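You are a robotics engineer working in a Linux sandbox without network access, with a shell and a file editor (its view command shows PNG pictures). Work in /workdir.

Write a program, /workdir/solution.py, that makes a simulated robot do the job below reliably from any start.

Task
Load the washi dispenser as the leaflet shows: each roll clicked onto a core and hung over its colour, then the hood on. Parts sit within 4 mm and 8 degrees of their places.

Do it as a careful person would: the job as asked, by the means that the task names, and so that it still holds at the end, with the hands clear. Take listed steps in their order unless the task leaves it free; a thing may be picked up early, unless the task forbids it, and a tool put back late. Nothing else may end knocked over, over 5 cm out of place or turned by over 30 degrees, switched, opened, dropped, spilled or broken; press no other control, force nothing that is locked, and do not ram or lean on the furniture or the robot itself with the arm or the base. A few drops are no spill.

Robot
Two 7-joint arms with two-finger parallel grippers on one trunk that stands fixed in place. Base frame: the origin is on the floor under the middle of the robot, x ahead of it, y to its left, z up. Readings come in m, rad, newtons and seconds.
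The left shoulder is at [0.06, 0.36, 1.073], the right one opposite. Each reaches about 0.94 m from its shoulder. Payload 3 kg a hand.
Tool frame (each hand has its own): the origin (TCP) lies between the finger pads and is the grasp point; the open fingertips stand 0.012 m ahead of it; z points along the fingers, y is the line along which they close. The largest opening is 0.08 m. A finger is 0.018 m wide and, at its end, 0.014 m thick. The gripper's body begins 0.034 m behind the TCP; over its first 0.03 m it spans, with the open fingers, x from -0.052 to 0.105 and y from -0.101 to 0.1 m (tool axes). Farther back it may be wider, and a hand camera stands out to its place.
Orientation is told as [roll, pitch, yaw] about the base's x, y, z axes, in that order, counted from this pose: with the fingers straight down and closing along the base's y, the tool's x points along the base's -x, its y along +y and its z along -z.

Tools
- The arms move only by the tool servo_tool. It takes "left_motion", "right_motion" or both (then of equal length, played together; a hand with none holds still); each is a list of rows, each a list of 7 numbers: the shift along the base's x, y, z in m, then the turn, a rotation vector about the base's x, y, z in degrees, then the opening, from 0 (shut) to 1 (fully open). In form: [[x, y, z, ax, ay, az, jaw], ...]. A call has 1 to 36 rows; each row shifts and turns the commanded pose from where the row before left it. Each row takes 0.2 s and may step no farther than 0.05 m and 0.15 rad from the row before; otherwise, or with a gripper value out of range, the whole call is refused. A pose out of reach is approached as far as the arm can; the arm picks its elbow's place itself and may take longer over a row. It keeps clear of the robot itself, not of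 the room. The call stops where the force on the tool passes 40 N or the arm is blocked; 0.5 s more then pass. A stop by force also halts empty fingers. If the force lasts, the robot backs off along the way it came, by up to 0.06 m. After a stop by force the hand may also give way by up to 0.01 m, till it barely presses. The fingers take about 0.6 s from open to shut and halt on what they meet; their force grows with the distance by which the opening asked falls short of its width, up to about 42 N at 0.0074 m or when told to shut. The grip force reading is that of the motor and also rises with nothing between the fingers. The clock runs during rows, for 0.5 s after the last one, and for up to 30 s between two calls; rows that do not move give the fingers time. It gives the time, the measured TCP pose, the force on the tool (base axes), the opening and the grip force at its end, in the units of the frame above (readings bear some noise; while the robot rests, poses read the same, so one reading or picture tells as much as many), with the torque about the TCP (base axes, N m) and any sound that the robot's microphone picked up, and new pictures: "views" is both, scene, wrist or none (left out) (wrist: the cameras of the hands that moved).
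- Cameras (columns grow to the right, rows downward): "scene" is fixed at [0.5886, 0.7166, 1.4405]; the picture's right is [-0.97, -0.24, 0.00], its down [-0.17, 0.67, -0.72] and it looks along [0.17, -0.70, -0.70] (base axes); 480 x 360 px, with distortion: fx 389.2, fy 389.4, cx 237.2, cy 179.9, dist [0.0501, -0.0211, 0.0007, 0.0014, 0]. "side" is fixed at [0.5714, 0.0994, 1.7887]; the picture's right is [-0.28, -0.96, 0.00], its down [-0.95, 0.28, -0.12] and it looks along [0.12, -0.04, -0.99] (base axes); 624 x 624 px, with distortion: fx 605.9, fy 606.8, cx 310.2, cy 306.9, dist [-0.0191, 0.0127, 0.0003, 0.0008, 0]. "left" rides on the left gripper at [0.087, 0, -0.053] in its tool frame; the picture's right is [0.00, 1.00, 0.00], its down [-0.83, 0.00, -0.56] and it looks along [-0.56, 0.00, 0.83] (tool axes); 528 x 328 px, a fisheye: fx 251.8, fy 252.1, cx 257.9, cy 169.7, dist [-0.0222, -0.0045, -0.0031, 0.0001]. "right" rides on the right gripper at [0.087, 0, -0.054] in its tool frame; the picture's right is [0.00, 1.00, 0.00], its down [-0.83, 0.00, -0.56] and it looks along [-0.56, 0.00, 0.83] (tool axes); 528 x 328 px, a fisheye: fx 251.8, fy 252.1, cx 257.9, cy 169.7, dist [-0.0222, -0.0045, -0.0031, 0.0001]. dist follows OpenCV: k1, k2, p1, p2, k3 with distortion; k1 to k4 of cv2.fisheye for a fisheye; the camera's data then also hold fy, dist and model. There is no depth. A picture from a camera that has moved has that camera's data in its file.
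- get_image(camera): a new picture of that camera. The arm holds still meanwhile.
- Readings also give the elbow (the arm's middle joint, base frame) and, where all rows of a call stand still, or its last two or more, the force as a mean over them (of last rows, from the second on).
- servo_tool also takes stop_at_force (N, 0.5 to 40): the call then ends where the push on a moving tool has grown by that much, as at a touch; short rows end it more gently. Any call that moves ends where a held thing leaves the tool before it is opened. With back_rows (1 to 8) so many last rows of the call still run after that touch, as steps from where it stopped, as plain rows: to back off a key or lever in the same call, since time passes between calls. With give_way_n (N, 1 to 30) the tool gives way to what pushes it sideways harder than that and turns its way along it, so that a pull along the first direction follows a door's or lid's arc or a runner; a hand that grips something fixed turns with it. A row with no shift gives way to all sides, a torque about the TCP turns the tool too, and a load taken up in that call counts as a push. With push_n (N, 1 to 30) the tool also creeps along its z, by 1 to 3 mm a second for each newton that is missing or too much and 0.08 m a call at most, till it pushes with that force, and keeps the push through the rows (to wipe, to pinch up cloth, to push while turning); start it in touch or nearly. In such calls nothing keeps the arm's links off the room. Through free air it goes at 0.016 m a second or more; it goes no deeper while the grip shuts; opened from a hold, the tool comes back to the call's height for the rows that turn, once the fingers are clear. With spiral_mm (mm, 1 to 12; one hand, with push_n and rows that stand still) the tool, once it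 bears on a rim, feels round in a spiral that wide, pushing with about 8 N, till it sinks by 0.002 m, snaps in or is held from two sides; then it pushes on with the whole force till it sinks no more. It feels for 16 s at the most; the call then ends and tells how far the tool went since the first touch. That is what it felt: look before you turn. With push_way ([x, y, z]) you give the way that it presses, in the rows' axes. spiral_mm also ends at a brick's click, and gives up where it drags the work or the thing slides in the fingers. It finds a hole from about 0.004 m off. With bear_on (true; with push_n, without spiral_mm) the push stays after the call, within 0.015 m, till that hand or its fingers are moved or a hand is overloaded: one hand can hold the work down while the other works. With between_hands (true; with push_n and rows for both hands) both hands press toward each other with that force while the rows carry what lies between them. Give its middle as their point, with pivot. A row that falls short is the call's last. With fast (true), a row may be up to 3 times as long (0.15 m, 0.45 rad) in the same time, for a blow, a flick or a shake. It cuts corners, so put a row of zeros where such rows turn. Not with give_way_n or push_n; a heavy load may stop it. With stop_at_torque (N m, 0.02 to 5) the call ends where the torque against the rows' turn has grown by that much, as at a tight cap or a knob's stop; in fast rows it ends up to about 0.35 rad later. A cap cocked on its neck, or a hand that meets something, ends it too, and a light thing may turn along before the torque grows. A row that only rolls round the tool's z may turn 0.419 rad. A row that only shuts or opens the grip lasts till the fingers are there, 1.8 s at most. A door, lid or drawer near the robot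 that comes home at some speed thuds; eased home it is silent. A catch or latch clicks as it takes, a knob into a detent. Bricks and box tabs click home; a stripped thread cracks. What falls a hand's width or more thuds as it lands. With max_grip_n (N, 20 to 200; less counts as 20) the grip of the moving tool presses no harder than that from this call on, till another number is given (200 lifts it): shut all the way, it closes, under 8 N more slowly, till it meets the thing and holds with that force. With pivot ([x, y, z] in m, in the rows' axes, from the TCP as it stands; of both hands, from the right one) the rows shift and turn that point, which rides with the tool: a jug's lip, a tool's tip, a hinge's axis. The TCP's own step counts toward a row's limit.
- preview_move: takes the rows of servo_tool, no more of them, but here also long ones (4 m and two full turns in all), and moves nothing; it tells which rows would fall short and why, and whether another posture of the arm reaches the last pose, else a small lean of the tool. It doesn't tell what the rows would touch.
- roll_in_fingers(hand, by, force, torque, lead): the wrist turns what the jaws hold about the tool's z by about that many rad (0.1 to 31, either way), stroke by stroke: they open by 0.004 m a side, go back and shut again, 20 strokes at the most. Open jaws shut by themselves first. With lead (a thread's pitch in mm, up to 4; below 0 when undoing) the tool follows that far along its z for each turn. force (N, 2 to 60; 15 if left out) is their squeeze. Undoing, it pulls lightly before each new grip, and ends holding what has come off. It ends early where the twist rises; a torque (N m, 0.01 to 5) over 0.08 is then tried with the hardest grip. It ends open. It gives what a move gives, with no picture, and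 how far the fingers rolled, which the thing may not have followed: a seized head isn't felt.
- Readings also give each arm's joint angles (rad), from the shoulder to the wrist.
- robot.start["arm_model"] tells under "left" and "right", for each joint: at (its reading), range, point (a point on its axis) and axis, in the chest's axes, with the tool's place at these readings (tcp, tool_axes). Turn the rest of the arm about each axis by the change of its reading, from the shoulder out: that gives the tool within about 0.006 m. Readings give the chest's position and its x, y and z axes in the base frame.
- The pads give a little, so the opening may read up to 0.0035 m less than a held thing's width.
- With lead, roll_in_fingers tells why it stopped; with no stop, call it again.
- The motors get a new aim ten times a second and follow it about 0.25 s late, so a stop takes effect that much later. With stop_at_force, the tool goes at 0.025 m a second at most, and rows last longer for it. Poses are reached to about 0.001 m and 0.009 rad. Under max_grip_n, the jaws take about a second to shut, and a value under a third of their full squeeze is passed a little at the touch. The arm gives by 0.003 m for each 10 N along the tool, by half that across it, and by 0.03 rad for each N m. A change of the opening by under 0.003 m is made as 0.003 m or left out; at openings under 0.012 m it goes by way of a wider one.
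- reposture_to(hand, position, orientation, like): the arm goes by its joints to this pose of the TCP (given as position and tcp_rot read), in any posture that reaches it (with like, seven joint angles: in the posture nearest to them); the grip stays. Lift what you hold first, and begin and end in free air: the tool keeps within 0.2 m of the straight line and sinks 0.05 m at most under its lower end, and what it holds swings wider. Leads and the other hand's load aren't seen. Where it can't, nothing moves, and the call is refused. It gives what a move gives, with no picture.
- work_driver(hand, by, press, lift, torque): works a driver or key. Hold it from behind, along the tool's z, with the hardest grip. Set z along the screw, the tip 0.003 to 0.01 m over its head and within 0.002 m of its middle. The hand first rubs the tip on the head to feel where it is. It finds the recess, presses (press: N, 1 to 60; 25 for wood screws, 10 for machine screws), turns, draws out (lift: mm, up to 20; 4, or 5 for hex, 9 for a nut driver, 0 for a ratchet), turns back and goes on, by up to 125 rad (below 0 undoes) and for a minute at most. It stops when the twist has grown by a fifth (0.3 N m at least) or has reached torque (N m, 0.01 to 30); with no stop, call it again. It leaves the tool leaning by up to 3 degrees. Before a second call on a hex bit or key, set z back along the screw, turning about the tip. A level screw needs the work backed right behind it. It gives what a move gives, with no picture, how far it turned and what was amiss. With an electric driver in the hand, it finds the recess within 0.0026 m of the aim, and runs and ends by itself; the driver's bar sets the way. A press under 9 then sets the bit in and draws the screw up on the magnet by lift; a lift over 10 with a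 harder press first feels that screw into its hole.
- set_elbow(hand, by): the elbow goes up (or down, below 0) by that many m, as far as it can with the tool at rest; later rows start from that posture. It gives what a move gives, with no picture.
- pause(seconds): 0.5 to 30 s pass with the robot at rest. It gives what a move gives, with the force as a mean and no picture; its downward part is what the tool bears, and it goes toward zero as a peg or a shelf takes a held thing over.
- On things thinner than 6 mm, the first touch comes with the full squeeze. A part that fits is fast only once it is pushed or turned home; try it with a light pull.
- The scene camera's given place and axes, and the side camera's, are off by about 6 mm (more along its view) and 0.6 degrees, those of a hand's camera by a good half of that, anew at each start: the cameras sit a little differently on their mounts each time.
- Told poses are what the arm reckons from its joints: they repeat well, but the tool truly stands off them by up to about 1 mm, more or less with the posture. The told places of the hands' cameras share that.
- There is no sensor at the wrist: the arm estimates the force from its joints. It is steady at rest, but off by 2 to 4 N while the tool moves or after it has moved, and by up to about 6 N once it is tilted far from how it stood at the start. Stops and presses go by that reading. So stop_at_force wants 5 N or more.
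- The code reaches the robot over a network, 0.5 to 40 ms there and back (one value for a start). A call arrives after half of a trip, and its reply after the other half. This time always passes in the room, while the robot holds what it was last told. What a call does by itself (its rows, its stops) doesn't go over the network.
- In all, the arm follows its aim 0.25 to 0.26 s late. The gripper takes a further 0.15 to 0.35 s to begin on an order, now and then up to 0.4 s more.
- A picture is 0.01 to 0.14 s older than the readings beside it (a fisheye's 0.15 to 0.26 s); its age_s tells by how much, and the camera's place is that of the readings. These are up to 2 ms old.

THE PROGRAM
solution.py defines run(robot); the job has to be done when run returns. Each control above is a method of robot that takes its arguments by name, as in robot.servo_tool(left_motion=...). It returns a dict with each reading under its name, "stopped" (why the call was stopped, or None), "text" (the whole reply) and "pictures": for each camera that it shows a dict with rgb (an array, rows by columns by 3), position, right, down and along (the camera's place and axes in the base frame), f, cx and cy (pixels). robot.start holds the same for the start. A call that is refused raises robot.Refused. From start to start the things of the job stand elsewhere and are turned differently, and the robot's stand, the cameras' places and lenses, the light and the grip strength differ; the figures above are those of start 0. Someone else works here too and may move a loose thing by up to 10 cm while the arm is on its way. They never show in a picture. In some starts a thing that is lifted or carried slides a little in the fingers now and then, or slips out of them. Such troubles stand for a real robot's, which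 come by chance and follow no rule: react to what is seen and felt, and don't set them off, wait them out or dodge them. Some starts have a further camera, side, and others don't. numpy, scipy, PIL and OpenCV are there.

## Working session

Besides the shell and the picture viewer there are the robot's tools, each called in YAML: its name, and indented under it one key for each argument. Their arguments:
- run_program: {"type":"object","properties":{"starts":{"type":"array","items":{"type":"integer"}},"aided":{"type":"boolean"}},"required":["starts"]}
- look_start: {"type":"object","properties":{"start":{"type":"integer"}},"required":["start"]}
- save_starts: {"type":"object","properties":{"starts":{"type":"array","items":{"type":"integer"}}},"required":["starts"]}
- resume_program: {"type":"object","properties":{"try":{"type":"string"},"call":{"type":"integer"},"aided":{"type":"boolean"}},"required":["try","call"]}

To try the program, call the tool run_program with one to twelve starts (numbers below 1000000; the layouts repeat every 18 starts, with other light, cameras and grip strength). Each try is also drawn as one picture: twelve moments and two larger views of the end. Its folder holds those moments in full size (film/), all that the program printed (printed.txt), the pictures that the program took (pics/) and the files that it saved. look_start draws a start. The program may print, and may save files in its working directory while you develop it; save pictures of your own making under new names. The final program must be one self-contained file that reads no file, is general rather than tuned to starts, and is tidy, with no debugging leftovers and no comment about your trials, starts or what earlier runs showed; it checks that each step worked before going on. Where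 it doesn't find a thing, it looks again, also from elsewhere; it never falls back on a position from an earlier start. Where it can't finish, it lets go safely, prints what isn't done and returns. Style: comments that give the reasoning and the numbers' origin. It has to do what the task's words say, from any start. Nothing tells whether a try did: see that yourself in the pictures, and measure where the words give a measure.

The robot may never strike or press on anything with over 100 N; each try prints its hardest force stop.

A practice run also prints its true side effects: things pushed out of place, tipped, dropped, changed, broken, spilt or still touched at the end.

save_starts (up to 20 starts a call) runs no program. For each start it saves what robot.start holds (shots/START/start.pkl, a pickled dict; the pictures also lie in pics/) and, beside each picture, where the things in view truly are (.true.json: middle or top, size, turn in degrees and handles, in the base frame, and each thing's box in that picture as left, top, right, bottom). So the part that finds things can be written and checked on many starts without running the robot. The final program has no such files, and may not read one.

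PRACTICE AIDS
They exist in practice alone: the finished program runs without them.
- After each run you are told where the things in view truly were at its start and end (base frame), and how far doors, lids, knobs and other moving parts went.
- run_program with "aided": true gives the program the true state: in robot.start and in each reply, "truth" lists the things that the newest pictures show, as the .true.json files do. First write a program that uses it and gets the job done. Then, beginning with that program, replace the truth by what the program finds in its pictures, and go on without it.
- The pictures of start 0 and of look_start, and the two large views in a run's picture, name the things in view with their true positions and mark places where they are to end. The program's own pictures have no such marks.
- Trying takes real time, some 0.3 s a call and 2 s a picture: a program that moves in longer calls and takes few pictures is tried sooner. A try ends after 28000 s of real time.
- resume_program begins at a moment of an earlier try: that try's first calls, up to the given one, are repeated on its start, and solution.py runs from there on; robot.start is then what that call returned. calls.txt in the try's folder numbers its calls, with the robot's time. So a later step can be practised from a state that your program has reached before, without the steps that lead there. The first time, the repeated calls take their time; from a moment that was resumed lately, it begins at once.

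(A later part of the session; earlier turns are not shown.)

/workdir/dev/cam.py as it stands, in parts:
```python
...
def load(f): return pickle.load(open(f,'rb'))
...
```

```bash
cd /workdir && cat dev/e2.py && cat dev/mont.py dev/zoom.py && cat shots/0/pics/000_scene.true.json | head -150
```

```text
def run(robot):
    b=B(robot); b.watch='purple'; L='left'
    b.go('right',[0.42,-0.33,1.05],R0)
    o=robot.preview_move(left_motion=[[0.18,0.116,-0.1,0,-45,0,1],[0,0,-0.11,0,0,0,1]]); print(o)
    o=robot.preview_move(left_motion=[[0.18,0.116,-0.1,0,0,0,1]]); print(o)
    b.go(L,[0.64,-0.013,0.95],R0)
    b.go(L,[0.64,-0.013,0.82],R0); b.still(L,'r1')
    b.fine(L,[0.64,-0.013,0.7635],R0)
    b.grip(L,0)
    b.go(L,[0.64,-0.013,0.85],R0); b.still(L,'r2')
    b.go(L,[0.69,0.396,0.85],R0)
    b.fine(L,[0.69,0.396,0.822],R0); b.still(L,'Tr3')
    o=b.go(L,[0.69,0.396,0.79],R0,stop_at_force=8); extra(o); b.still(L,'Tr4')
    o=b.go(L,[0.69,0.396,0.78],R0,stop_at_force=30); extra(o); b.still(L,'Tr5')
    b.grip(L,0.8)
    b.go(L,[0.69,0.396,0.84],R0); b.still(L,'Tr6')
    b.go(L,[0.69,0.396,0.87],T(-65,0)); R=T(-65,-45); c=np.array([0.69,0.396,0.79]); g=c-R[:,2]*0.004
    b.go(L,g+[0,0,0.04],R); b.still(L,'r7')
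    b.fine(L,g,R); b.still(L,'r8')
    b.grip(L,0); b.still(L,'r9')
    o=b.go(L,g+[0,0,0.1],R); extra(o); b.still(L,'Tr10')
    b.go(L,[0.62,0.12,0.90],T(-90,0))
    R=T(-90,45); c=np.array([0.62,0.05,0.771]); g=c-R[:,2]*0.004
    b.go(L,g+[0,0,0.08],R)
    b.fine(L,g+[0,0,0.01],R); b.still(L,'r11')
    o=b.go(L,g-[0,0,0.005],R,stop_at_force=5); extra(o)
    b.grip(L,0.8); b.still(L,'Tr12')
    b.go(L,g+[0,0,0.06],R); b.upd(robot.pause(seconds=5)); b.still(L,'Tr13')
    R=T(-90,0)
    b.go(L,c+[0,0,0.06],R); b.still(L,'r14')
    b.fine(L,c+[0,0,0.003],R); b.grip(L,0)
    b.go(L,c+[0,0,0.09],R); b.still(L,'Tr15')
    c=np.array([0.74,0.075+0.078,0.7864])
    b.go(L,c+[0,0,0.075],R); b.still(L,'r16')
    b.fine(L,c+[0,0,0.04],R); b.still(L,'Tr17')
    o=b.go(L,c,R,stop_at_force=5); extra(o); b.still(L,'Tr18')
    b.grip(L,0.75)
    b.go(L,c+[0,0,0.08],R); b.still(L,'Tr19')
    b.go(L,c+[0,0,0.2],R)
    o=b.upd(robot.reposture_to(hand=L,position=[0.6,0.2,1.0],orientation=[0,0,-1.57],like=[0.29,0.3,0,1.9,0,0.9,-1.3])); print(o['text'])
    o=b.upd(robot.reposture_to(hand=L,position=[0.6,0.2,1.0],orientation=[0,0,-1.57],like=[0.69,0.3,-0.4,1.9,0.15,0.9,-1.3])); print(o['text'])
    o=b.go(L,[0.6,0.2,0.95],R)
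    o=b.go(L,[0.6,0.2,1.0],R)
    o=b.upd(robot.set_elbow(hand=L,by=0.05)); print(o['text'])
import sys,pickle,cv2,numpy as np
out=sys.argv[1]; sc=float(sys.argv[2]); cols=int(sys.argv[3]); ims=[]
for f in sys.argv[4:]:
    crop=None
    if ':' in f: f,c=f.split(':'); crop=list(map(int,c.split(',')))
    im=pickle.load(open(f,'rb'))['pic']['rgb'][...,::-1] if f.endswith('pkl') else cv2.imread(f)
    if crop: im=im[crop[1]:crop[3],crop[0]:crop[2]]
    im=cv2.resize(np.ascontiguousarray(im),None,fx=sc,fy=sc,interpolation=cv2.INTER_CUBIC if sc>1 else cv2.INTER_AREA)
    cv2.putText(im,f.split('/')[-1][:-4],(4,14),0,0.5,(255,0,255),1)
    ims.append(im)
H=max(i.shape[0] for i in ims); W=max(i.shape[1] for i in ims)
ims=[np.pad(i,((0,H-i.shape[0]),(0,W-i.shape[1]),(0,0))) for i in ims]
while len(ims)%cols: ims.append(ims[0]*0)
cv2.imwrite(out,np.vstack([np.hstack(ims[i:i+cols]) for i in range(0,len(ims),cols)]))
import sys,pickle,cv2,numpy as np
def zoom(f,x0,y0,x1,y1,sc,g=10):
    im=pickle.load(open(f,'rb'))['pic']['rgb'][...,::-1] if f.endswith('pkl') else cv2.imread(f)
    im=cv2.resize(np.ascontiguousarray(im[y0:y1,x0:x1]),None,fx=sc,fy=sc,interpolation=cv2.INTER_CUBIC)
    for x in range(-(-x0//g)*g,x1,g):
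        c=int((x-x0+.5)*sc); cv2.line(im,(c,0),(c,8),(255,0,255)); cv2.putText(im,str(x),(c-10,20),0,0.35,(255,0,255))
        for y in range(-(-y0//g)*g,y1,g): cv2.circle(im,(c,int((y-y0+.5)*sc)),1,(255,0,255),-1)
    for y in range(-(-y0//g)*g,y1,g):
        c=int((y-y0+.5)*sc); cv2.putText(im,str(y),(2,c+3),0,0.35,(255,0,255))
    return im
if __name__=='__main__':
    cv2.imwrite(sys.argv[1],zoom(sys.argv[2],*map(int,sys.argv[3:8])))
{"time_s": 0.0, "things": [{"name": "tape core", "centre": [0.69, 0.24, 0.79], "size": [0.035, 0.035, 0.028], "yaw": 90.0, "tilt": 0, "foot_top_z": [0.776, 0.804], "box": [236, 230, 252, 247]}, {"name": "tape core", "centre": [0.69, 0.318, 0.79], "size": [0.035, 0.035, 0.028], "yaw": 90.0, "tilt": 0, "foot_top_z": [0.776, 0.804], "box": [226, 261, 244, 280]}, {"name": "tape core", "centre": [0.69, 0.396, 0.79], "size": [0.035, 0.035, 0.028], "yaw": 90.0, "tilt": 0, "foot_top_z": [0.776, 0.804], "box": [215, 298, 234, 319]}, {"name": "tape core", "centre": [0.78, 0.24, 0.79], "size": [0.035, 0.035, 0.028], "yaw": 90.0, "tilt": 0, "foot_top_z": [0.776, 0.804], "box": [195, 222, 212, 239]}, {"name": "tape core", "centre": [0.78, 0.318, 0.79], "size": [0.035, 0.035, 0.028], "yaw": 90.0, "tilt": 0, "foot_top_z": [0.776, 0.804], "box": [183, 252, 200, 270]}, {"name": "tape core", "centre": [0.78, 0.396, 0.79], "size": [0.035, 0.035, 0.028], "yaw": 90.0, "tilt": 0, "foot_top_z": [0.776, 0.804], "box": [167, 286, 187, 307]}, {"name": "dust hood", "centre": [0.878, 0.101, 0.788], "size": [0.205, 0.066, 0.079], "yaw": 58.0, "tilt": 0, "foot_top_z": [0.749, 0.828], "box": [137, 148, 223, 219]}, {"name": "red washi roll", "centre": [0.855, -0.088, 0.756], "size": [0.044, 0.044, 0.015], "yaw": 124.0, "tilt": 0, "foot_top_z": [0.749, 0.764], "box": [206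, 135, 222, 149]}, {"name": "orange washi roll", "centre": [0.674, -0.352, 0.747], "size": [0.044, 0.044, 0.015], "yaw": -109.0, "tilt": 0, "foot_top_z": [0.74, 0.755], "box": [285, 96, 299, 108]}, {"name": "yellow washi roll", "centre": [0.776, -0.146, 0.756], "size": [0.044, 0.044, 0.015], "yaw": -117.0, "tilt": 0, "foot_top_z": [0.749, 0.764], "box": [239, 127, 254, 141]}, {"name": "green washi roll", "centre": [0.78, -0.246, 0.756], "size": [0.044, 0.044, 0.015], "yaw": 90.0, "tilt": 0, "foot_top_z": [0.749, 0.764], "box": [245, 108, 260, 121]}, {"name": "blue washi roll", "centre": [0.598, -0.209, 0.756], "size": [0.044, 0.044, 0.015], "yaw": -77.0, "tilt": 0, "foot_top_z": [0.749, 0.764], "box": [303, 123, 319, 137]}, {"name": "purple washi roll", "centre": [0.64, -0.013, 0.756], "size": [0.044, 0.044, 0.015], "yaw": 176.0, "tilt": 0, "foot_top_z": [0.749, 0.764], "box": [277, 165, 295, 181]}, {"name": "washi dispenser", "centre": [0.74, 0.075, 0.772], "size": [0.213, 0.074, 0.047], "yaw": -90.0, "tilt": 0, "foot_top_z": [0.749, 0.796], "box": [213, 152, 264, 227]}, {"name": "loading board", "centre": [0.74, 0.075, 0.76], "size": [0.72, 0.31, 0.041], "yaw": -90.0, "tilt": 0, "foot_top_z": [0.74, 0.781], "box": [113, 103, 319, 355]}]}
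```

View /workdir/start0/pics/000_side.png

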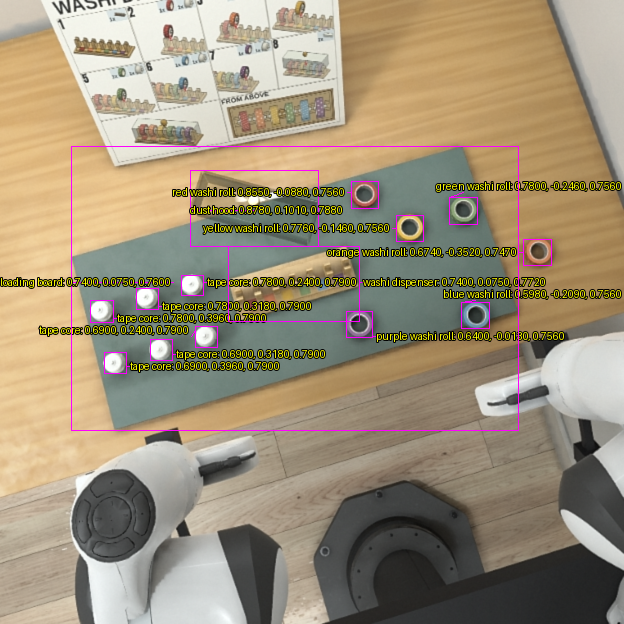

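View /workdir/start0/pics/000_scene.png

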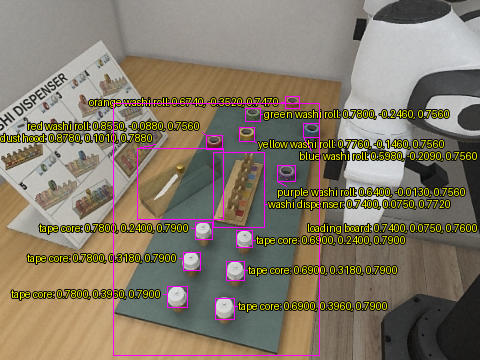

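```bash
cd /workdir && python3 - <<'E'
import json,glob
for s in range(18):
    T={}
    cores=[]
    for c in('scene','side','left','right'):
        for t in json.load(open(f'shots/{s}/pics/000_{c}.true.json'))['things']:
            if t['name']=='tape core':
                if t['centre'] not in cores: cores.append(t['centre'])
            else: T[t['name']]=t
    b=T['loading board']['centre']
    out=f"{s:2d} B{b[0]:.2f},{b[1]:+.3f} "
    for k in ('red','orange','yellow','green','blue','purple'):
        t=T.get(k+' washi roll'); out+= f"{k[0]}({t['centre'][0]:.2f},{t['centre'][1]:+.2f}{'T' if t['tilt'] else ''}{'t' if t['centre'][2]<0.75 else ''}) " if t else k[0]+'? '
    t=T['dust hood']; out+=f"H({t['centre'][0]:.2f},{t['centre'][1]:+.2f},{t['centre'][2]:.3f} y{t['yaw']:.0f} t{t['tilt']})"
    print(out)
E
ls runs/004_start0 runs/002_start0; cat runs/004_start0/printed.txt | cut -c1-260
```

```text
 0 B0.74,+0.075 r(0.85,-0.09) o(0.67,-0.35t) y(0.78,-0.15) g(0.78,-0.25) b(0.60,-0.21) p(0.64,-0.01) H(0.88,+0.10,0.788 y58 t0)
 1 B0.59,+0.025 r(0.68,-0.23) o(0.51,-0.23) y(0.47,-0.41t) g(0.63,-0.30) b(0.45,-0.07) p(0.44,-0.21) H(0.77,+0.07,0.786 y75 t6)
 2 B0.64,+0.075 r(0.77,+0.10) o(0.55,-0.23) y(0.66,-0.18) g(0.68,-0.25) b(0.56,+0.10) p(0.60,-0.38t) H(0.82,-0.13,0.786 y84 t9)
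 3 B0.59,-0.025 r(0.47,-0.20) o(0.69,-0.17) y(0.52,-0.27) g(0.63,-0.35) b(0.70,-0.24) p(0.61,-0.48t) H(0.46,+0.05,0.788 y-92 t0)
 4 B0.74,+0.075 r(0.67,-0.18) o(0.63,-0.10) y(0.62,-0.35t) g(0.78,-0.25) b(0.83,-0.36t) p(0.88,-0.25) H(0.87,+0.07,0.788 y99 t0)
 5 B0.44,-0.025 r(0.63,-0.14t) o(0.32,-0.01) y(0.35,-0.09) g(0.48,-0.35) b(0.34,-0.17) p(0.35,+0.07) H(0.55,-0.03,0.788 y-90 t0)
 6 B0.64,-0.025 r(0.52,-0.20) o(0.73,-0.13) y(0.82,-0.43t) g(0.68,-0.35) b(0.77,-0.34) p(0.79,-0.21) H(0.76,+0.27,0.788 y89 t0)
 7 B0.69,-0.025 r(0.88,-0.14t) o(0.81,-0.05) y(0.66,-0.28) g(0.73,-0.35) b(0.56,-0.24) p(0.60,+0.08) H(0.84,+0.10,0.788 y104 t0)
 8 B0.59,-0.025 r(0.44,-0.36) o(0.50,-0.03) y(0.76,-0.07T) g(0.63,-0.35) b(0.72,-0.19) p(0.67,+0.06) H(0.74,-0.34,0.785 y77 t8)
 9 B0.64,-0.025 r(0.52,-0.09) o(0.78,-0.03) y(0.64,-0.28) g(0.68,-0.35) b(0.49,-0.19) p(0.76,-0.09) H(0.78,+0.17,0.788 y-96 t0)
10 B0.64,+0.075 r(0.79,+0.15) o(0.74,-0.11) y(0.67,-0.17) g(0.68,-0.25) b(0.55,-0.17) p(0.83,-0.02t) H(0.49,+0.00,0.788 y-75 t0)
11 B0.64,+0.075 r(0.51,+0.10) o(0.76,-0.09) y(0.54,-0.22) g(0.68,-0.25) b(0.55,+0.02) p(0.50,-0.09) H(0.78,+0.17,0.788 y76 t0)
12 B0.59,+0.025 r(0.47,-0.03) o(0.54,-0.43t) y(0.72,-0.15) g(0.63,-0.30) b(0.46,-0.16) p(0.49,-0.24) H(0.70,+0.03,0.788 y-90 t0)
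13 B0.54,-0.025 r(0.51,-0.30) o(0.45,+0.06) y(0.40,-0.20) g(0.58,-0.35) b(0.40,-0.38) p(0.62,-0.44t) H(0.73,-0.11,0.784 y89 t8)
14 B0.74,+0.025 r(0.81,-0.12) o(0.72,-0.23) y(0.87,-0.26) g(0.78,-0.30) b(0.63,-0.40t) p(0.65,-0.31) H(0.60,+0.02,0.788 y99 t0)
15 B0.64,+0.075 r(0.79,-0.09) o(0.84,-0.19t) y(0.53,-0.25) g(0.68,-0.25) b(0.67,-0.16) p(0.61,-0.08) H(0.54,+0.09,0.788 y99 t0)
16 B0.64,+0.075 r(0.80,-0.00T) o(0.55,+0.21) y(0.54,+0.06) g(0.68,-0.25) b(0.51,-0.14) p(0.50,-0.03) H(0.81,+0.16,0.787 y-112 t7)
17 B0.69,+0.075 r(0.60,+0.05) o(0.57,+0.19) y(0.71,-0.35t) g(0.73,-0.25) b(0.84,-0.31t) p(0.80,-0.09) H(0.84,+0.07,0.788 y-111 t0)
runs/002_start0:
c1.pkl
c2.pkl
c3.pkl
calls.txt
d1.pkl
d2.pkl
d3.pkl
d4.pkl
d5.pkl
film
film.png
h1.pkl
pics
printed.txt
solution.py

runs/004_start0:
Tr10.pkl
Tr12.pkl
Tr13.pkl
Tr15.pkl
Tr17.pkl
Tr18.pkl
Tr19.pkl
Tr3.pkl
Tr4.pkl
Tr5.pkl
Tr6.pkl
calls.txt
film
film.png
pics
printed.txt
r1.pkl
r11.pkl
r14.pkl
r16.pkl
r2.pkl
r7.pkl
r8.pkl
r9.pkl
solution.py
go right [ 0.42 -0.33  1.05] err mm [-0.3  0.5  0. ] deg 0.26 F [-1.1, 0.1, -0.4] w 0.08 q [0.147, -0.565, -0.061, 2.677, -0.037, 1.028, 0.112] STOP: None
{'stopped': None, 'text': 'every row is in reach', 'every row is in reach': '', 'truth': [{'name': 'tape core', 'centre': [0.69, 0.24, 0.79], 'size': [0.035, 0.035, 0.028], 'yaw': 90.0, 'tilt': 0, 'foot_top_z': [0.776, 0.804]}, {'name': 'tape core', 'centre': 
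{'stopped': None, 'text': 'every row is in reach', 'every row is in reach': '', 'truth': [{'name': 'tape core', 'centre': [0.69, 0.24, 0.79], 'size': [0.035, 0.035, 0.028], 'yaw': 90.0, 'tilt': 0, 'foot_top_z': [0.776, 0.804]}, {'name': 'tape core', 'centre': 
go left [ 0.64  -0.013  0.95 ] err mm [ 0.5  0.5 -0.8] deg 0.26 F [0.8, 1.1, 0.3] w 0.08 q [0.379, 0.567, 0.232, 1.595, -0.147, 1.002, 0.654] STOP: None
go left [ 0.64  -0.013  0.82 ] err mm [ 0.5 -0.7  0.5] deg 0.33 F [-0.2, 0.8, 0.6] w 0.08 q [0.407, 0.764, 0.192, 1.623, -0.188, 0.766, 0.681] STOP: None
go left [ 0.64   -0.013   0.7635] err mm [-0.1  0.1  0.7] deg 0.21 F [0.2, 0.8, 0.2] w 0.08 q [0.426, 0.876, 0.168, 1.583, -0.204, 0.703, 0.693] STOP: None
go left [ 0.64   -0.013   0.7635] err mm [-0.4  0.1 -0.8] deg 0.21 F [0.2, 1.2, 0.0] w 0.08 q [0.426, 0.878, 0.168, 1.583, -0.204, 0.7, 0.693] STOP: None
grip left 0 0.0409 42.3 [0.3, 1.2, 0.0] None
go left [ 0.64  -0.013  0.85 ] err mm [-0.3  0.6 -0.1] deg 0.26 F [1.1, 1.4, 0.7] w 0.0409 q [0.403, 0.709, 0.195, 1.634, -0.169, 0.813, 0.672] STOP: None
go left [0.69  0.396 0.85 ] err mm [ 1.  -1.4  0. ] deg 0.28 F [0.8, 0.2, 0.9] w 0.0409 q [-0.176, 0.552, 0.127, 1.901, -0.101, 0.695, 0.014] STOP: None
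go left [0.69  0.396 0.822] err mm [-0.8  0.   0.9] deg 0.31 F [0.5, 1.0, 1.2] w 0.0409 q [-0.171, 0.602, 0.117, 1.901, -0.112, 0.642, 0.019] STOP: None
go left [0.69  0.396 0.822] err mm [-0.1  0.5 -0.9] deg 0.23 F [0.6, 1.0, 0.6] w 0.0409 q [-0.173, 0.607, 0.119, 1.897, -0.113, 0.642, 0.012] STOP: None
TRUTH Tr3 [('purple', [0.69, 0.397, 0.815], 175.0, 0), ('washi ', [0.74, 0.075, 0.772], -90.0, 0)]
go left [0.69  0.396 0.79 ] err mm [0.7 0.3 7.2] deg 0.23 F [0.2, 0.4, 1.6] w 0.043 q [-0.166, 0.658, 0.11, 1.883, -0.119, 0.606, 0.016] STOP: stopped in row 1 (left hand): the force on the tool changed by as much as was asked; the commanded pose now lies on t
   TEXT ["stopped in row 1 (left hand): the force on the tool changed by as much as was asked; the commanded pose now lies on the row's line, as far along as the tool got"]
TRUTH Tr4 [('purple', [0.691, 0.396, 0.791], 175.0, 1), ('washi ', [0.74, 0.075, 0.772], -90.0, 0)]
go left [0.69  0.396 0.78 ] err mm [ 1.8  0.1 13.4] deg 0.66 F [-7.9, 1.4, 26.4] w 0.0431 q [-0.162, 0.668, 0.106, 1.881, -0.119, 0.588, 0.023] STOP: None
   TEXT ['heard: snap']
TRUTH Tr5 [('purple', [0.691, 0.396, 0.79], 174.0, 1), ('washi ', [0.74, 0.075, 0.772], -90.0, 0)]
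grip left 0.8 0.0638 0.1 [-0.7, 1.1, 0.4] None
go left [0.69  0.396 0.84 ] err mm [ -2.5   0.4 -13.8] deg 0.63 F [-0.1, 0.5, 0.4] w 0.0638 q [-0.168, 0.593, 0.113, 1.899, -0.106, 0.663, 0.014] STOP: None
TRUTH Tr6 [('purple', [0.691, 0.396, 0.79], 174.0, 0), ('washi ', [0.74, 0.075, 0.772], -90.0, 0)]
go left [0.69  0.396 0.87 ] err mm [ 0.3 -0.1 -0.1] deg 0.09 F [0.4, 0.4, -0.2] w 0.0638 q [-0.374, 0.539, 0.337, 1.897, -0.253, 0.747, -1.031] STOP: None
go left [0.6888 0.3986 0.8328] err mm [-0.1  0.3 -0. ] deg 0.33 F [-0.1, 2.3, 2.1] w 0.0638 q [-1.042, 0.887, 0.904, 2.018, 0.298, 0.442, -1.791] STOP: None
go left [0.6888 0.3986 0.7928] err mm [0.1 0.3 0.7] deg 0.53 F [-0.5, 2.8, 2.9] w 0.0638 q [-1.011, 0.977, 0.864, 1.983, 0.281, 0.405, -1.819] STOP: None
go left [0.6888 0.3986 0.7928] err mm [-0.1 -0.8 -0.9] deg 0.36 F [-0.3, 2.6, 1.6] w 0.0638 q [-1.004, 0.974, 0.859, 1.984, 0.274, 0.398, -1.822] STOP: None
grip left 0 0.0427 42.0 [-0.3, 2.5, 1.6] None
go left [0.6888 0.3986 0.8928] err mm [-0.7  0.6 -0.5] deg 0.29 F [0.5, 2.1, 1.6] w 0.0427 q [-1.112, 0.77, 0.986, 2.047, 0.325, 0.522, -1.726] STOP: None
   TEXT []
TRUTH Tr10 [('tape c', [0.689, 0.396, 0.891], 90.0, 1), ('purple', [0.689, 0.396, 0.891], 174.0, 1), ('washi ', [0.74, 0.075, 0.772], -90.0, 0)]
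go left [0.62 0.12 0.9 ] err mm [ 1.1  0.5 -0.3] deg 0.46 F [1.8, 1.1, 0.7] w 0.0427 q [-0.117, 0.466, 0.548, 1.981, -0.347, 0.78, -0.937] STOP: None
go left [0.62   0.0472 0.8538] err mm [-1.1 -1.3  0.2] deg 0.15 F [-0.8, -1.5, 0.1] w 0.0427 q [0.485, 0.895, 0.286, 1.326, -0.77, 1.588, -0.588] STOP: None
go left [0.62   0.0472 0.7838] err mm [-0.3  0.4 -0.3] deg 0.3 F [-0.3, -0.6, -1.2] w 0.0427 q [0.499, 1.023, 0.258, 1.283, -0.787, 1.513, -0.55] STOP: None
go left [0.62   0.0472 0.7838] err mm [ 0.4 -0.1 -0.3] deg 0.22 F [-0.8, -0.7, -0.1] w 0.0427 q [0.503, 1.023, 0.257, 1.281, -0.791, 1.511, -0.545] STOP: None
go left [0.62   0.0472 0.7688] err mm [-0.2 -0.6  4. ] deg 0.22 F [-1.2, -0.6, 0.1] w 0.0427 q [0.506, 1.045, 0.251, 1.271, -0.791, 1.503, -0.539] STOP: stopped in row 1 (left hand): the force on the tool changed by as much as was asked; the commanded pose now
   TEXT ["stopped in row 1 (left hand): the force on the tool changed by as much as was asked; the commanded pose now lies on the row's line, as far along as the tool got"]
grip left 0.8 0.0637 0.1 [-1.3, -0.3, -0.2] None
TRUTH Tr12 [('tape c', [0.622, 0.048, 0.771], 1.0, 90), ('purple', [0.622, 0.048, 0.771], -179.0, 90), ('washi ', [0.74, 0.075, 0.772], -90.0, 0)]
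go left [0.62   0.0472 0.8338] err mm [-0.1  0.2  0.1] deg 0.3 F [0.1, -2.0, -0.8] w 0.0637 q [0.499, 0.929, 0.264, 1.319, -0.768, 1.564, -0.581] STOP: None
TRUTH Tr13 [('tape c', [0.622, 0.048, 0.771], 1.0, 90), ('purple', [0.622, 0.048, 0.771], -179.0, 90), ('washi ', [0.74, 0.075, 0.772], -90.0, 0)]
go left [0.62  0.05  0.831] err mm [-0.7  0.1  0.4] deg 0.13 F [0.2, -0.3, -0.7] w 0.0637 q [0.028, 0.684, 0.511, 1.843, -0.478, 0.74, -0.766] STOP: None
go left [0.62  0.05  0.774] err mm [-0.1 -0.5  0.5] deg 0.12 F [0.6, 0.0, 0.8] w 0.0637 q [0.075, 0.798, 0.45, 1.806, -0.532, 0.663, -0.737] STOP: None
go left [0.62  0.05  0.774] err mm [ 0.7 -0.2 -1. ] deg 0.12 F [1.1, 0.1, 1.2] w 0.0637 q [0.075, 0.799, 0.45, 1.805, -0.532, 0.661, -0.735] STOP: None
grip left 0 0.0425 42.1 [0.9, 0.1, 1.4] None
go left [0.62  0.05  0.861] err mm [0.1 0.  1.1] deg 0.12 F [-0.1, 0.0, 0.5] w 0.0425 q [-0.009, 0.634, 0.56, 1.848, -0.457, 0.792, -0.78] STOP: None
TRUTH Tr15 [('tape c', [0.62, 0.048, 0.859], 1.0, 90), ('purple', [0.62, 0.048, 0.859], -180.0, 90), ('washi ', [0.74, 0.075, 0.772], -90.0, 0)]
go left [0.74   0.153  0.8614] err mm [-0.3  0.6  0.1] deg 0.16 F [1.5, 0.6, 0.0] w 0.0425 q [-0.096, 0.815, 0.494, 1.504, -0.442, 0.934, -1.038] STOP: None
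go left [0.74   0.153  0.8264] err mm [0.6 0.2 0. ] deg 0.01 F [-0.8, 1.3, -0.5] w 0.0425 q [-0.077, 0.874, 0.468, 1.494, -0.464, 0.885, -1.028] STOP: None
go left [0.74   0.153  0.8264] err mm [0.5 0.2 0.1] deg 0.01 F [-0.8, 1.1, -0.2] w 0.0425 q [-0.077, 0.874, 0.468, 1.492, -0.463, 0.887, -1.028] STOP: None
TRUTH Tr17 [('tape c', [0.741, 0.151, 0.824], 1.0, 90), ('purple', [0.741, 0.151, 0.824], -180.0, 90), ('washi ', [0.74, 0.075, 0.772], -90.0, 0)]
go left [0.74   0.153  0.7864] err mm [-0.3 -1.4 12.7] deg 0.01 F [-0.4, 0.8, 1.3] w 0.0425 q [-0.061, 0.922, 0.449, 1.48, -0.476, 0.85, -1.021] STOP: stopped in row 2 (left hand): the force on the tool changed by as much as was asked; the commanded pose now l
   TEXT ["stopped in row 2 (left hand): the force on the tool changed by as much as was asked; the commanded pose now lies on the row's line, as far along as the tool got"]
TRUTH Tr18 [('tape c', [0.74, 0.15, 0.797], 1.0, 90), ('purple', [0.74, 0.15, 0.797], -180.0, 90), ('washi ', [0.74, 0.075, 0.772], -90.0, 0)]
grip left 0.75 0.0595 0.0 [-0.4, 0.4, 0.2] None
go left [0.74   0.153  0.8664] err mm [ 0.1 -0.7  0.4] deg 0.13 F [0.5, 0.8, 0.3] w 0.0595 q [-0.087, 0.805, 0.487, 1.506, -0.431, 0.939, -1.044] STOP: None
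TRUTH Tr19 [('tape c', [0.74, 0.152, 0.786], 0.0, 90), ('purple', [0.74, 0.152, 0.786], 180.0, 90), ('washi ', [0.74, 0.075, 0.772], -90.0, 0)]
go left [0.74   0.153  0.9864] err mm [-0.8  0.4  0.6] deg 0.12 F [0.7, 1.7, 0.0] w 0.0595 q [-0.115, 0.646, 0.539, 1.449, -0.346, 1.141, -1.091] STOP: None
time: 81.8
left_position: [0.5998, 0.2001, 0.9994]
left_tcp_rot: [0.0, 0.003, -1.572]
left_ft_force: [0.0, 0.6, 0.6]
left_ft_torque: [-0.06, 0.0, -0.09]
left_grip_width: 0.0595
left_gripper_force: 0.0
left_joint angles: [0.253, 0.124, 0.037, 2.105, -0.009, 0.915, -1.278]
left_elbow: [0.176, 0.327, 1.376]
right_position: [0.4196, -0.3295, 1.0498]
right_tcp_rot: [-0.002, 0.0, 0.002]
right_ft_force: [-0.4, 0.3, 0.8]
right_ft_torque: [0.02, -0.12, 0.14]
right_grip_width: 0.08
right_gripper_force: 0.0
right_joint angles: [0.147, -0.564, -0.058, 2.674, -0.038, 1.03, 0.115]
right_elbow: [-0.037, -0.3791, 1.3841]
chest position: [-0.0, -0.0002, 1.073]
chest axes: [[1.0, 0.0002, 0.0], [-0.0002, 1.0, 0.0], [0.0, 0.0, 1.0]]
time: 83.2
left_position: [0.5998, 0.2002, 0.9993]
left_tcp_rot: [0.0, 0.002, -1.572]
left_ft_force: [-0.3, 0.1, 0.4]
left_ft_torque: [-0.15, 0.0, -0.08]
left_grip_width: 0.0595
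left_gripper_force: 0.2
left_joint angles: [0.656, 0.133, -0.377, 2.105, 0.058, 0.915, -1.325]
left_elbow: [0.172, 0.312, 1.376]
right_position: [0.4197, -0.3296, 1.0498]
right_tcp_rot: [-0.002, 0.0, 0.002]
right_ft_force: [-0.2, 0.0, 0.7]
right_ft_torque: [-0.04, -0.14, 0.03]
right_grip_width: 0.08
right_gripper_force: 0.0
right_joint angles: [0.147, -0.564, -0.058, 2.674, -0.038, 1.03, 0.115]
right_elbow: [-0.037, -0.3791, 1.3841]
chest position: [-0.0, -0.0002, 1.073]
chest axes: [[1.0, 0.0, 0.0], [0.0, 1.0, 0.0], [0.0, 0.0, 1.0]]
go left [0.6  0.2  0.95] err mm [-0.1  0.4  1. ] deg 0.29 F [-0.2, 1.6, 1.0] w 0.0595 q [0.635, 0.209, -0.356, 2.147, 0.108, 0.801, -1.36] STOP: None
go left [0.6 0.2 1. ] err mm [ 0.3 -0.9 -0.8] deg 0.2 F [1.1, 0.4, 0.0] w 0.0595 q [0.639, 0.133, -0.358, 2.103, 0.056, 0.915, -1.318] STOP: None
time: 85.9
left_position: [0.6003, 0.1991, 0.9995]
left_tcp_rot: [0.0, 0.003, -1.569]
left_ft_force: [0.9, 0.4, 0.6]
left_ft_torque: [-0.04, 0.14, -0.09]
left_grip_width: 0.0595
left_gripper_force: 0.1
left_joint angles: [0.639, 0.134, -0.358, 2.103, 0.056, 0.915, -1.319]
left_elbow: [0.1731, 0.3119, 1.3759]
left hand out of reach, approached as far as the arm can: row 1
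right_position: [0.4196, -0.3296, 1.0498]
right_tcp_rot: [-0.002, 0.0, 0.002]
right_ft_force: [-1.2, -0.4, 0.3]
right_ft_torque: [0.02, -0.12, 0.03]
right_grip_width: 0.08
right_gripper_force: 0.2
right_joint angles: [0.145, -0.564, -0.058, 2.676, -0.038, 1.03, 0.115]
right_elbow: [-0.037, -0.3791, 1.3841]
chest position: [-0.0, -0.0002, 1.073]
chest axes: [[1.0, 0.0, 0.0], [0.0, 1.0, 0.0], [0.0, 0.0, 1.0]]
```

```bash
cd /workdir && R=runs/004_start0; python3 dev/mont.py v/m.png 0.95 3 $R/r1.pkl $R/r2.pkl $R/Tr3.pkl $R/Tr5.pkl $R/Tr6.pkl $R/r7.pkl $R/r9.pkl $R/r11.pkl $R/Tr13.pkl $R/r14.pkl $R/Tr15.pkl $R/Tr17.pkl
```

```text
(no output)
```

View /workdir/v/m.png

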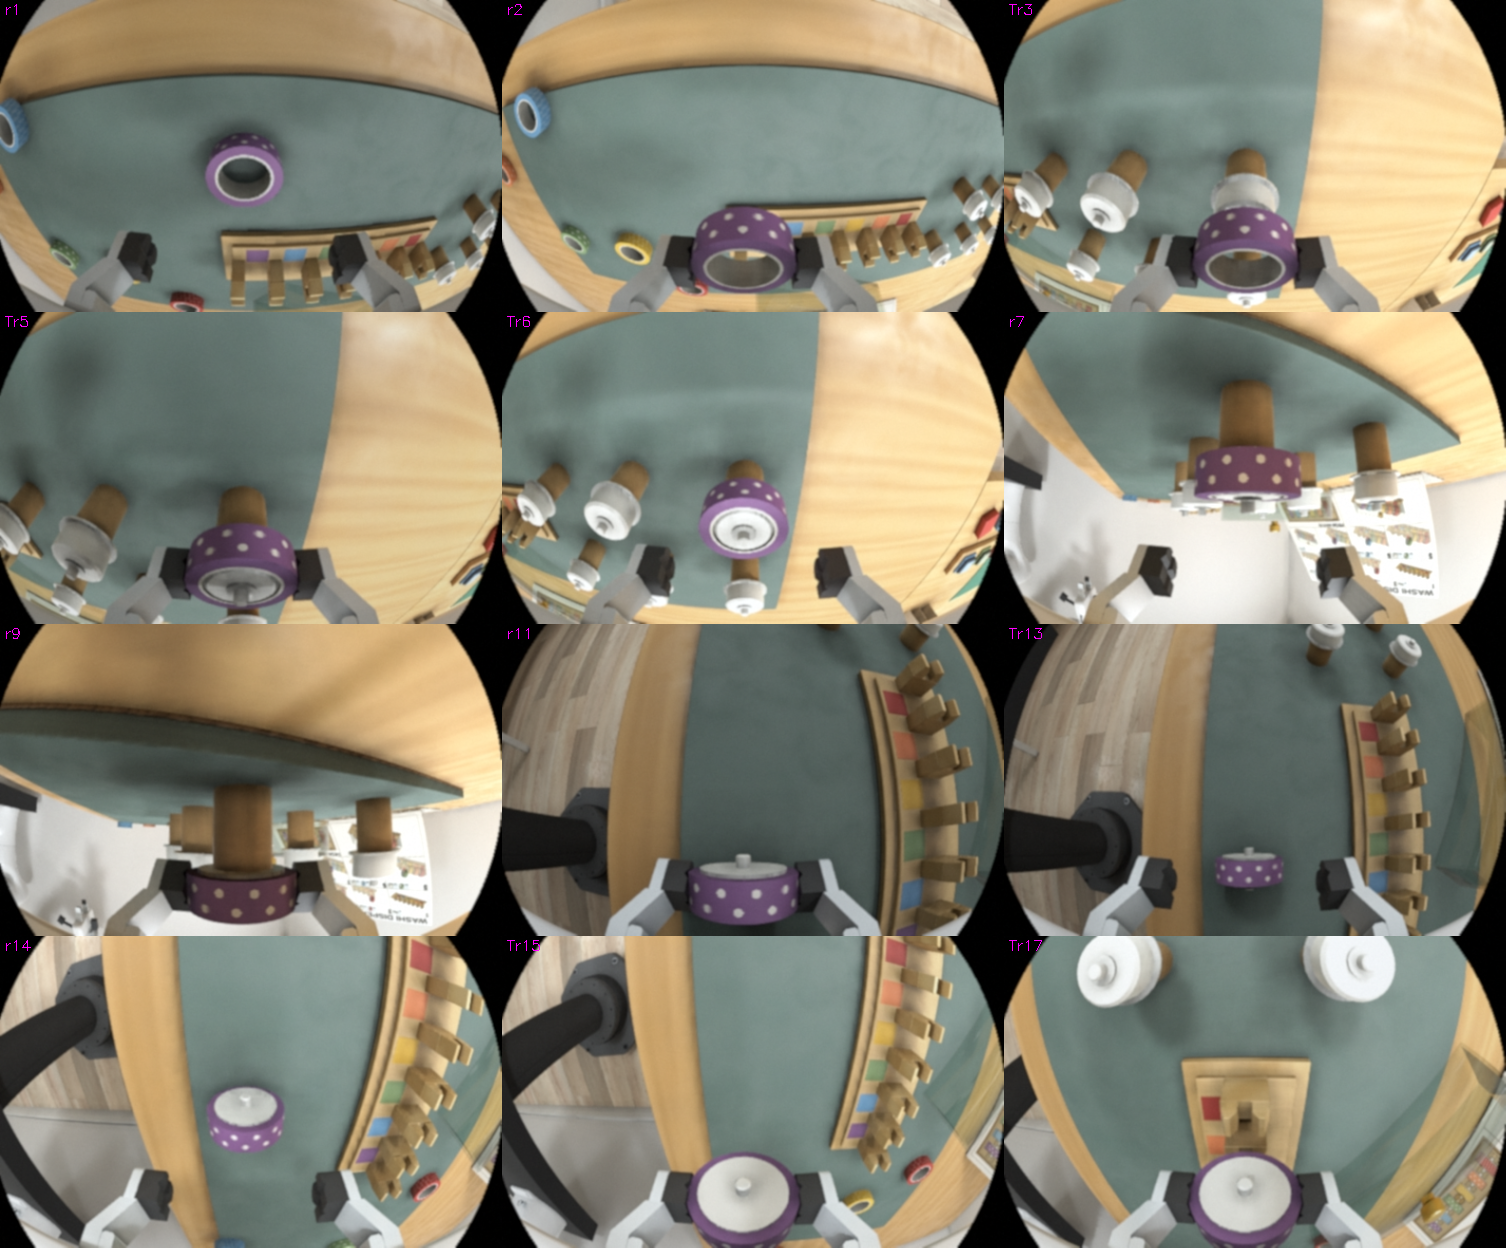

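```bash
cd /workdir && cat > dev/base2.py <<'E'
import numpy as np, cv2, pickle
from scipy.spatial.transform import Rotation as Rot
R0=np.diag([-1.,1.,-1.])
def rv(v): return Rot.from_rotvec(v).as_matrix()
def Rz(d): return rv([0,0,np.radians(d)])
def Ry(d): return rv([0,np.radians(d),0])
def Rx(d): return rv([np.radians(d),0,0])
def T(yaw,th=0): return Rz(yaw)@Ry(th)@R0
class B:
    def __init__(s,robot):
        s.r=robot; s.last=dict(robot.start); s.jaw={h:min(1,robot.start[h+'_grip_width']/0.08) for h in('left','right')}
        s.cmd={h:s.pose(h) for h in s.jaw}; s.v=True
    def pose(s,h):
        return np.array(s.last[h+'_position']),Rot.from_euler('xyz',s.last[h+'_tcp_rot']).as_matrix()@R0
    def upd(s,o):
        s.last.update(o); return o
    def rep(s,h,tag,o):
        q,Q=s.pose(h); p,R=s.cmd[h]
        x=[l for l in o['text'].split('\n') if not l.startswith(('left_','right_','chest','time','left joints','right joints'))]
        if s.v or x: print(tag,h,np.round(p,4),'err',np.round((q-p)*1000,1),np.degrees(Rot.from_matrix(Q@R.T).as_rotvec()).round(2),'F',o[h+'_ft_force'],'T',o[h+'_ft_torque'],'w',o[h+'_grip_width'],'q',np.round(o[h+'_joint angles'],2),x or '')
    def go(s,h,p,R=None,jaw=None,step=0.04,ang=0.13,still=0,**k):
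        p0,Rc=s.cmd[h]; p=np.array(p,float)
        if R is None: R=Rc
        if jaw is not None: s.jaw[h]=jaw
        d=p-p0; w=Rot.from_matrix(R@Rc.T).as_rotvec()
        n=max(1,int(np.ceil(max(np.linalg.norm(d)/step,np.linalg.norm(w)/ang))))
        rows=[[*map(float,d/n),*map(float,np.degrees(w/n)),float(s.jaw[h])]]*n+[[0,0,0,0,0,0,float(s.jaw[h])]]*still
        for i in range(0,len(rows),36):
            o=s.upd(s.r.servo_tool(**{h+'_motion':rows[i:i+36]},**k))
            if o['stopped']: break
        s.cmd[h]=(p,R)
        s.rep(h,'go',o)
        if o['stopped']:
            t=np.clip((s.pose(h)[0]-p0)@d/(d@d+1e-12),0,1); s.cmd[h]=(p0+t*d,rv(w*t)@Rc)
        return o
    def grip(s,h,jaw,**k):
        s.jaw[h]=jaw
        o=s.upd(s.r.servo_tool(**{h+'_motion':[[0,0,0,0,0,0,float(jaw)]]},**k)); s.rep(h,'grip',o); return o
    def pause(s,h,t=0.5):
        o=s.upd(s.r.pause(seconds=t)); s.rep(h,'pause',o)
    def pic(s,c,name):
        o=s.r.get_image(camera=c); p=o['pictures'][c]
        pickle.dump(dict(pic=p,cam=c,last={k:v for k,v in s.last.items() if k not in('pictures','truth','arm_model')},truth=o.get('truth')),open(f'{name}.pkl','wb'))
        s.truth=o.get('truth')
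        return p
    def thing(s,name,truth=None):
        return [t for t in (truth or s.truth) if t['name'].startswith(name)]
E
cat > dev/e3.py <<'E'
def run(robot):
    b=B(robot); L='left'
    tr=robot.start['truth']; H=b.thing('dust',tr)[0]; D=np.array(b.thing('washi disp',tr)[0]['centre']); h=np.array(H['centre']); print(H)
    b.go('right',[0.38,-0.33,1.05],R0)
    # settling
    b.go(L,[0.62,0.15,0.95],R0)
    for i in range(4): b.pause(L)
    for d in ([.0005,0,0],[.0005,0,0],[.001,0,0],[0,.0005,0],[0,.001,0],[0,-.0005,0],[-.002,0,0],[0,0,-.001],[0,0,-.02]):
        b.go(L,b.cmd[L][0]+d); b.pause(L,1)
    b.go(L,[0.66,0.2,0.93],R0,still=3); b.pause(L,1)
    far=h[0]>0.8
    R=T(-15,-22) if far else R0
    k=np.array([h[0],h[1],H['foot_top_z'][1]-0.009])
    b.go(L,k+[-0.06,0,0.14],R,still=3); b.pic(L,'h1')
    b.go(L,k+[-0.02,0,0.08],R,still=3); b.pic(L,'h2')
    if not far:
        b.go(L,k+[0,0,0.08],T(-80,0),still=3); b.pic(L,'h2b')
        b.go(L,k+[-0.1,0,0.04],T(0,-30),still=3); b.pic(L,'h2c')
        b.go(L,k+[0,0,0.08],R,still=3)
    b.go(L,k+[0,0,0.035],R,still=3); b.pic(L,'h3')
    b.go(L,k+[0,0,0.003],R,still=3,jaw=0.5); b.pic(L,'h4')
    b.grip(L,0); b.pic(L,'h5'); print(b.thing('dust'))
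    b.go(L,k+[0,0,0.03],R,still=3); b.pic(L,'h6'); print(b.thing('dust'))
    b.go(L,k+[0,0,0.08],R,still=3); b.pic(L,'h7'); H2=b.thing('dust')[0]; print(H2)
    dy=(90-H2['yaw']+90)%180-90; R=Rz(dy)@R
    g=np.array([D[0],D[1],k[2]+0.08])
    b.go(L,g,R,still=3,step=0.02,ang=0.08); b.pic(L,'h8'); H2=b.thing('dust')[0]; print(H2)
    g[:2]+=D[:2]-np.array(H2['centre'][:2]); R=Rz((90-H2['yaw']+90)%180-90)@R
    b.go(L,g,R,still=3); b.pic(L,'h9'); print(b.thing('dust'))
    g[2]=k[2]+0.025
    b.go(L,g,R,still=3,stop_at_force=6); b.pic(L,'h10'); print(b.thing('dust'))
    g[2]=k[2]-0.003
    b.go(L,g,R,stop_at_force=6); b.pic(L,'h11'); print(b.thing('dust'))
    b.grip(L,0.5)
    b.go(L,g+[0,0,0.08],R,still=3); b.pic(L,'h12'); print(b.thing('dust'),b.thing('washi disp'))
    b.go(L,g+[-0.12,0,0.04],T(0,-30),still=3); b.pic(L,'h13')
    b.go(L,g+[-0.12,0.1,0.2],R0,still=3)
E
cat dev/base2.py dev/e3.py > solution.py
```

```text
(no output)
```

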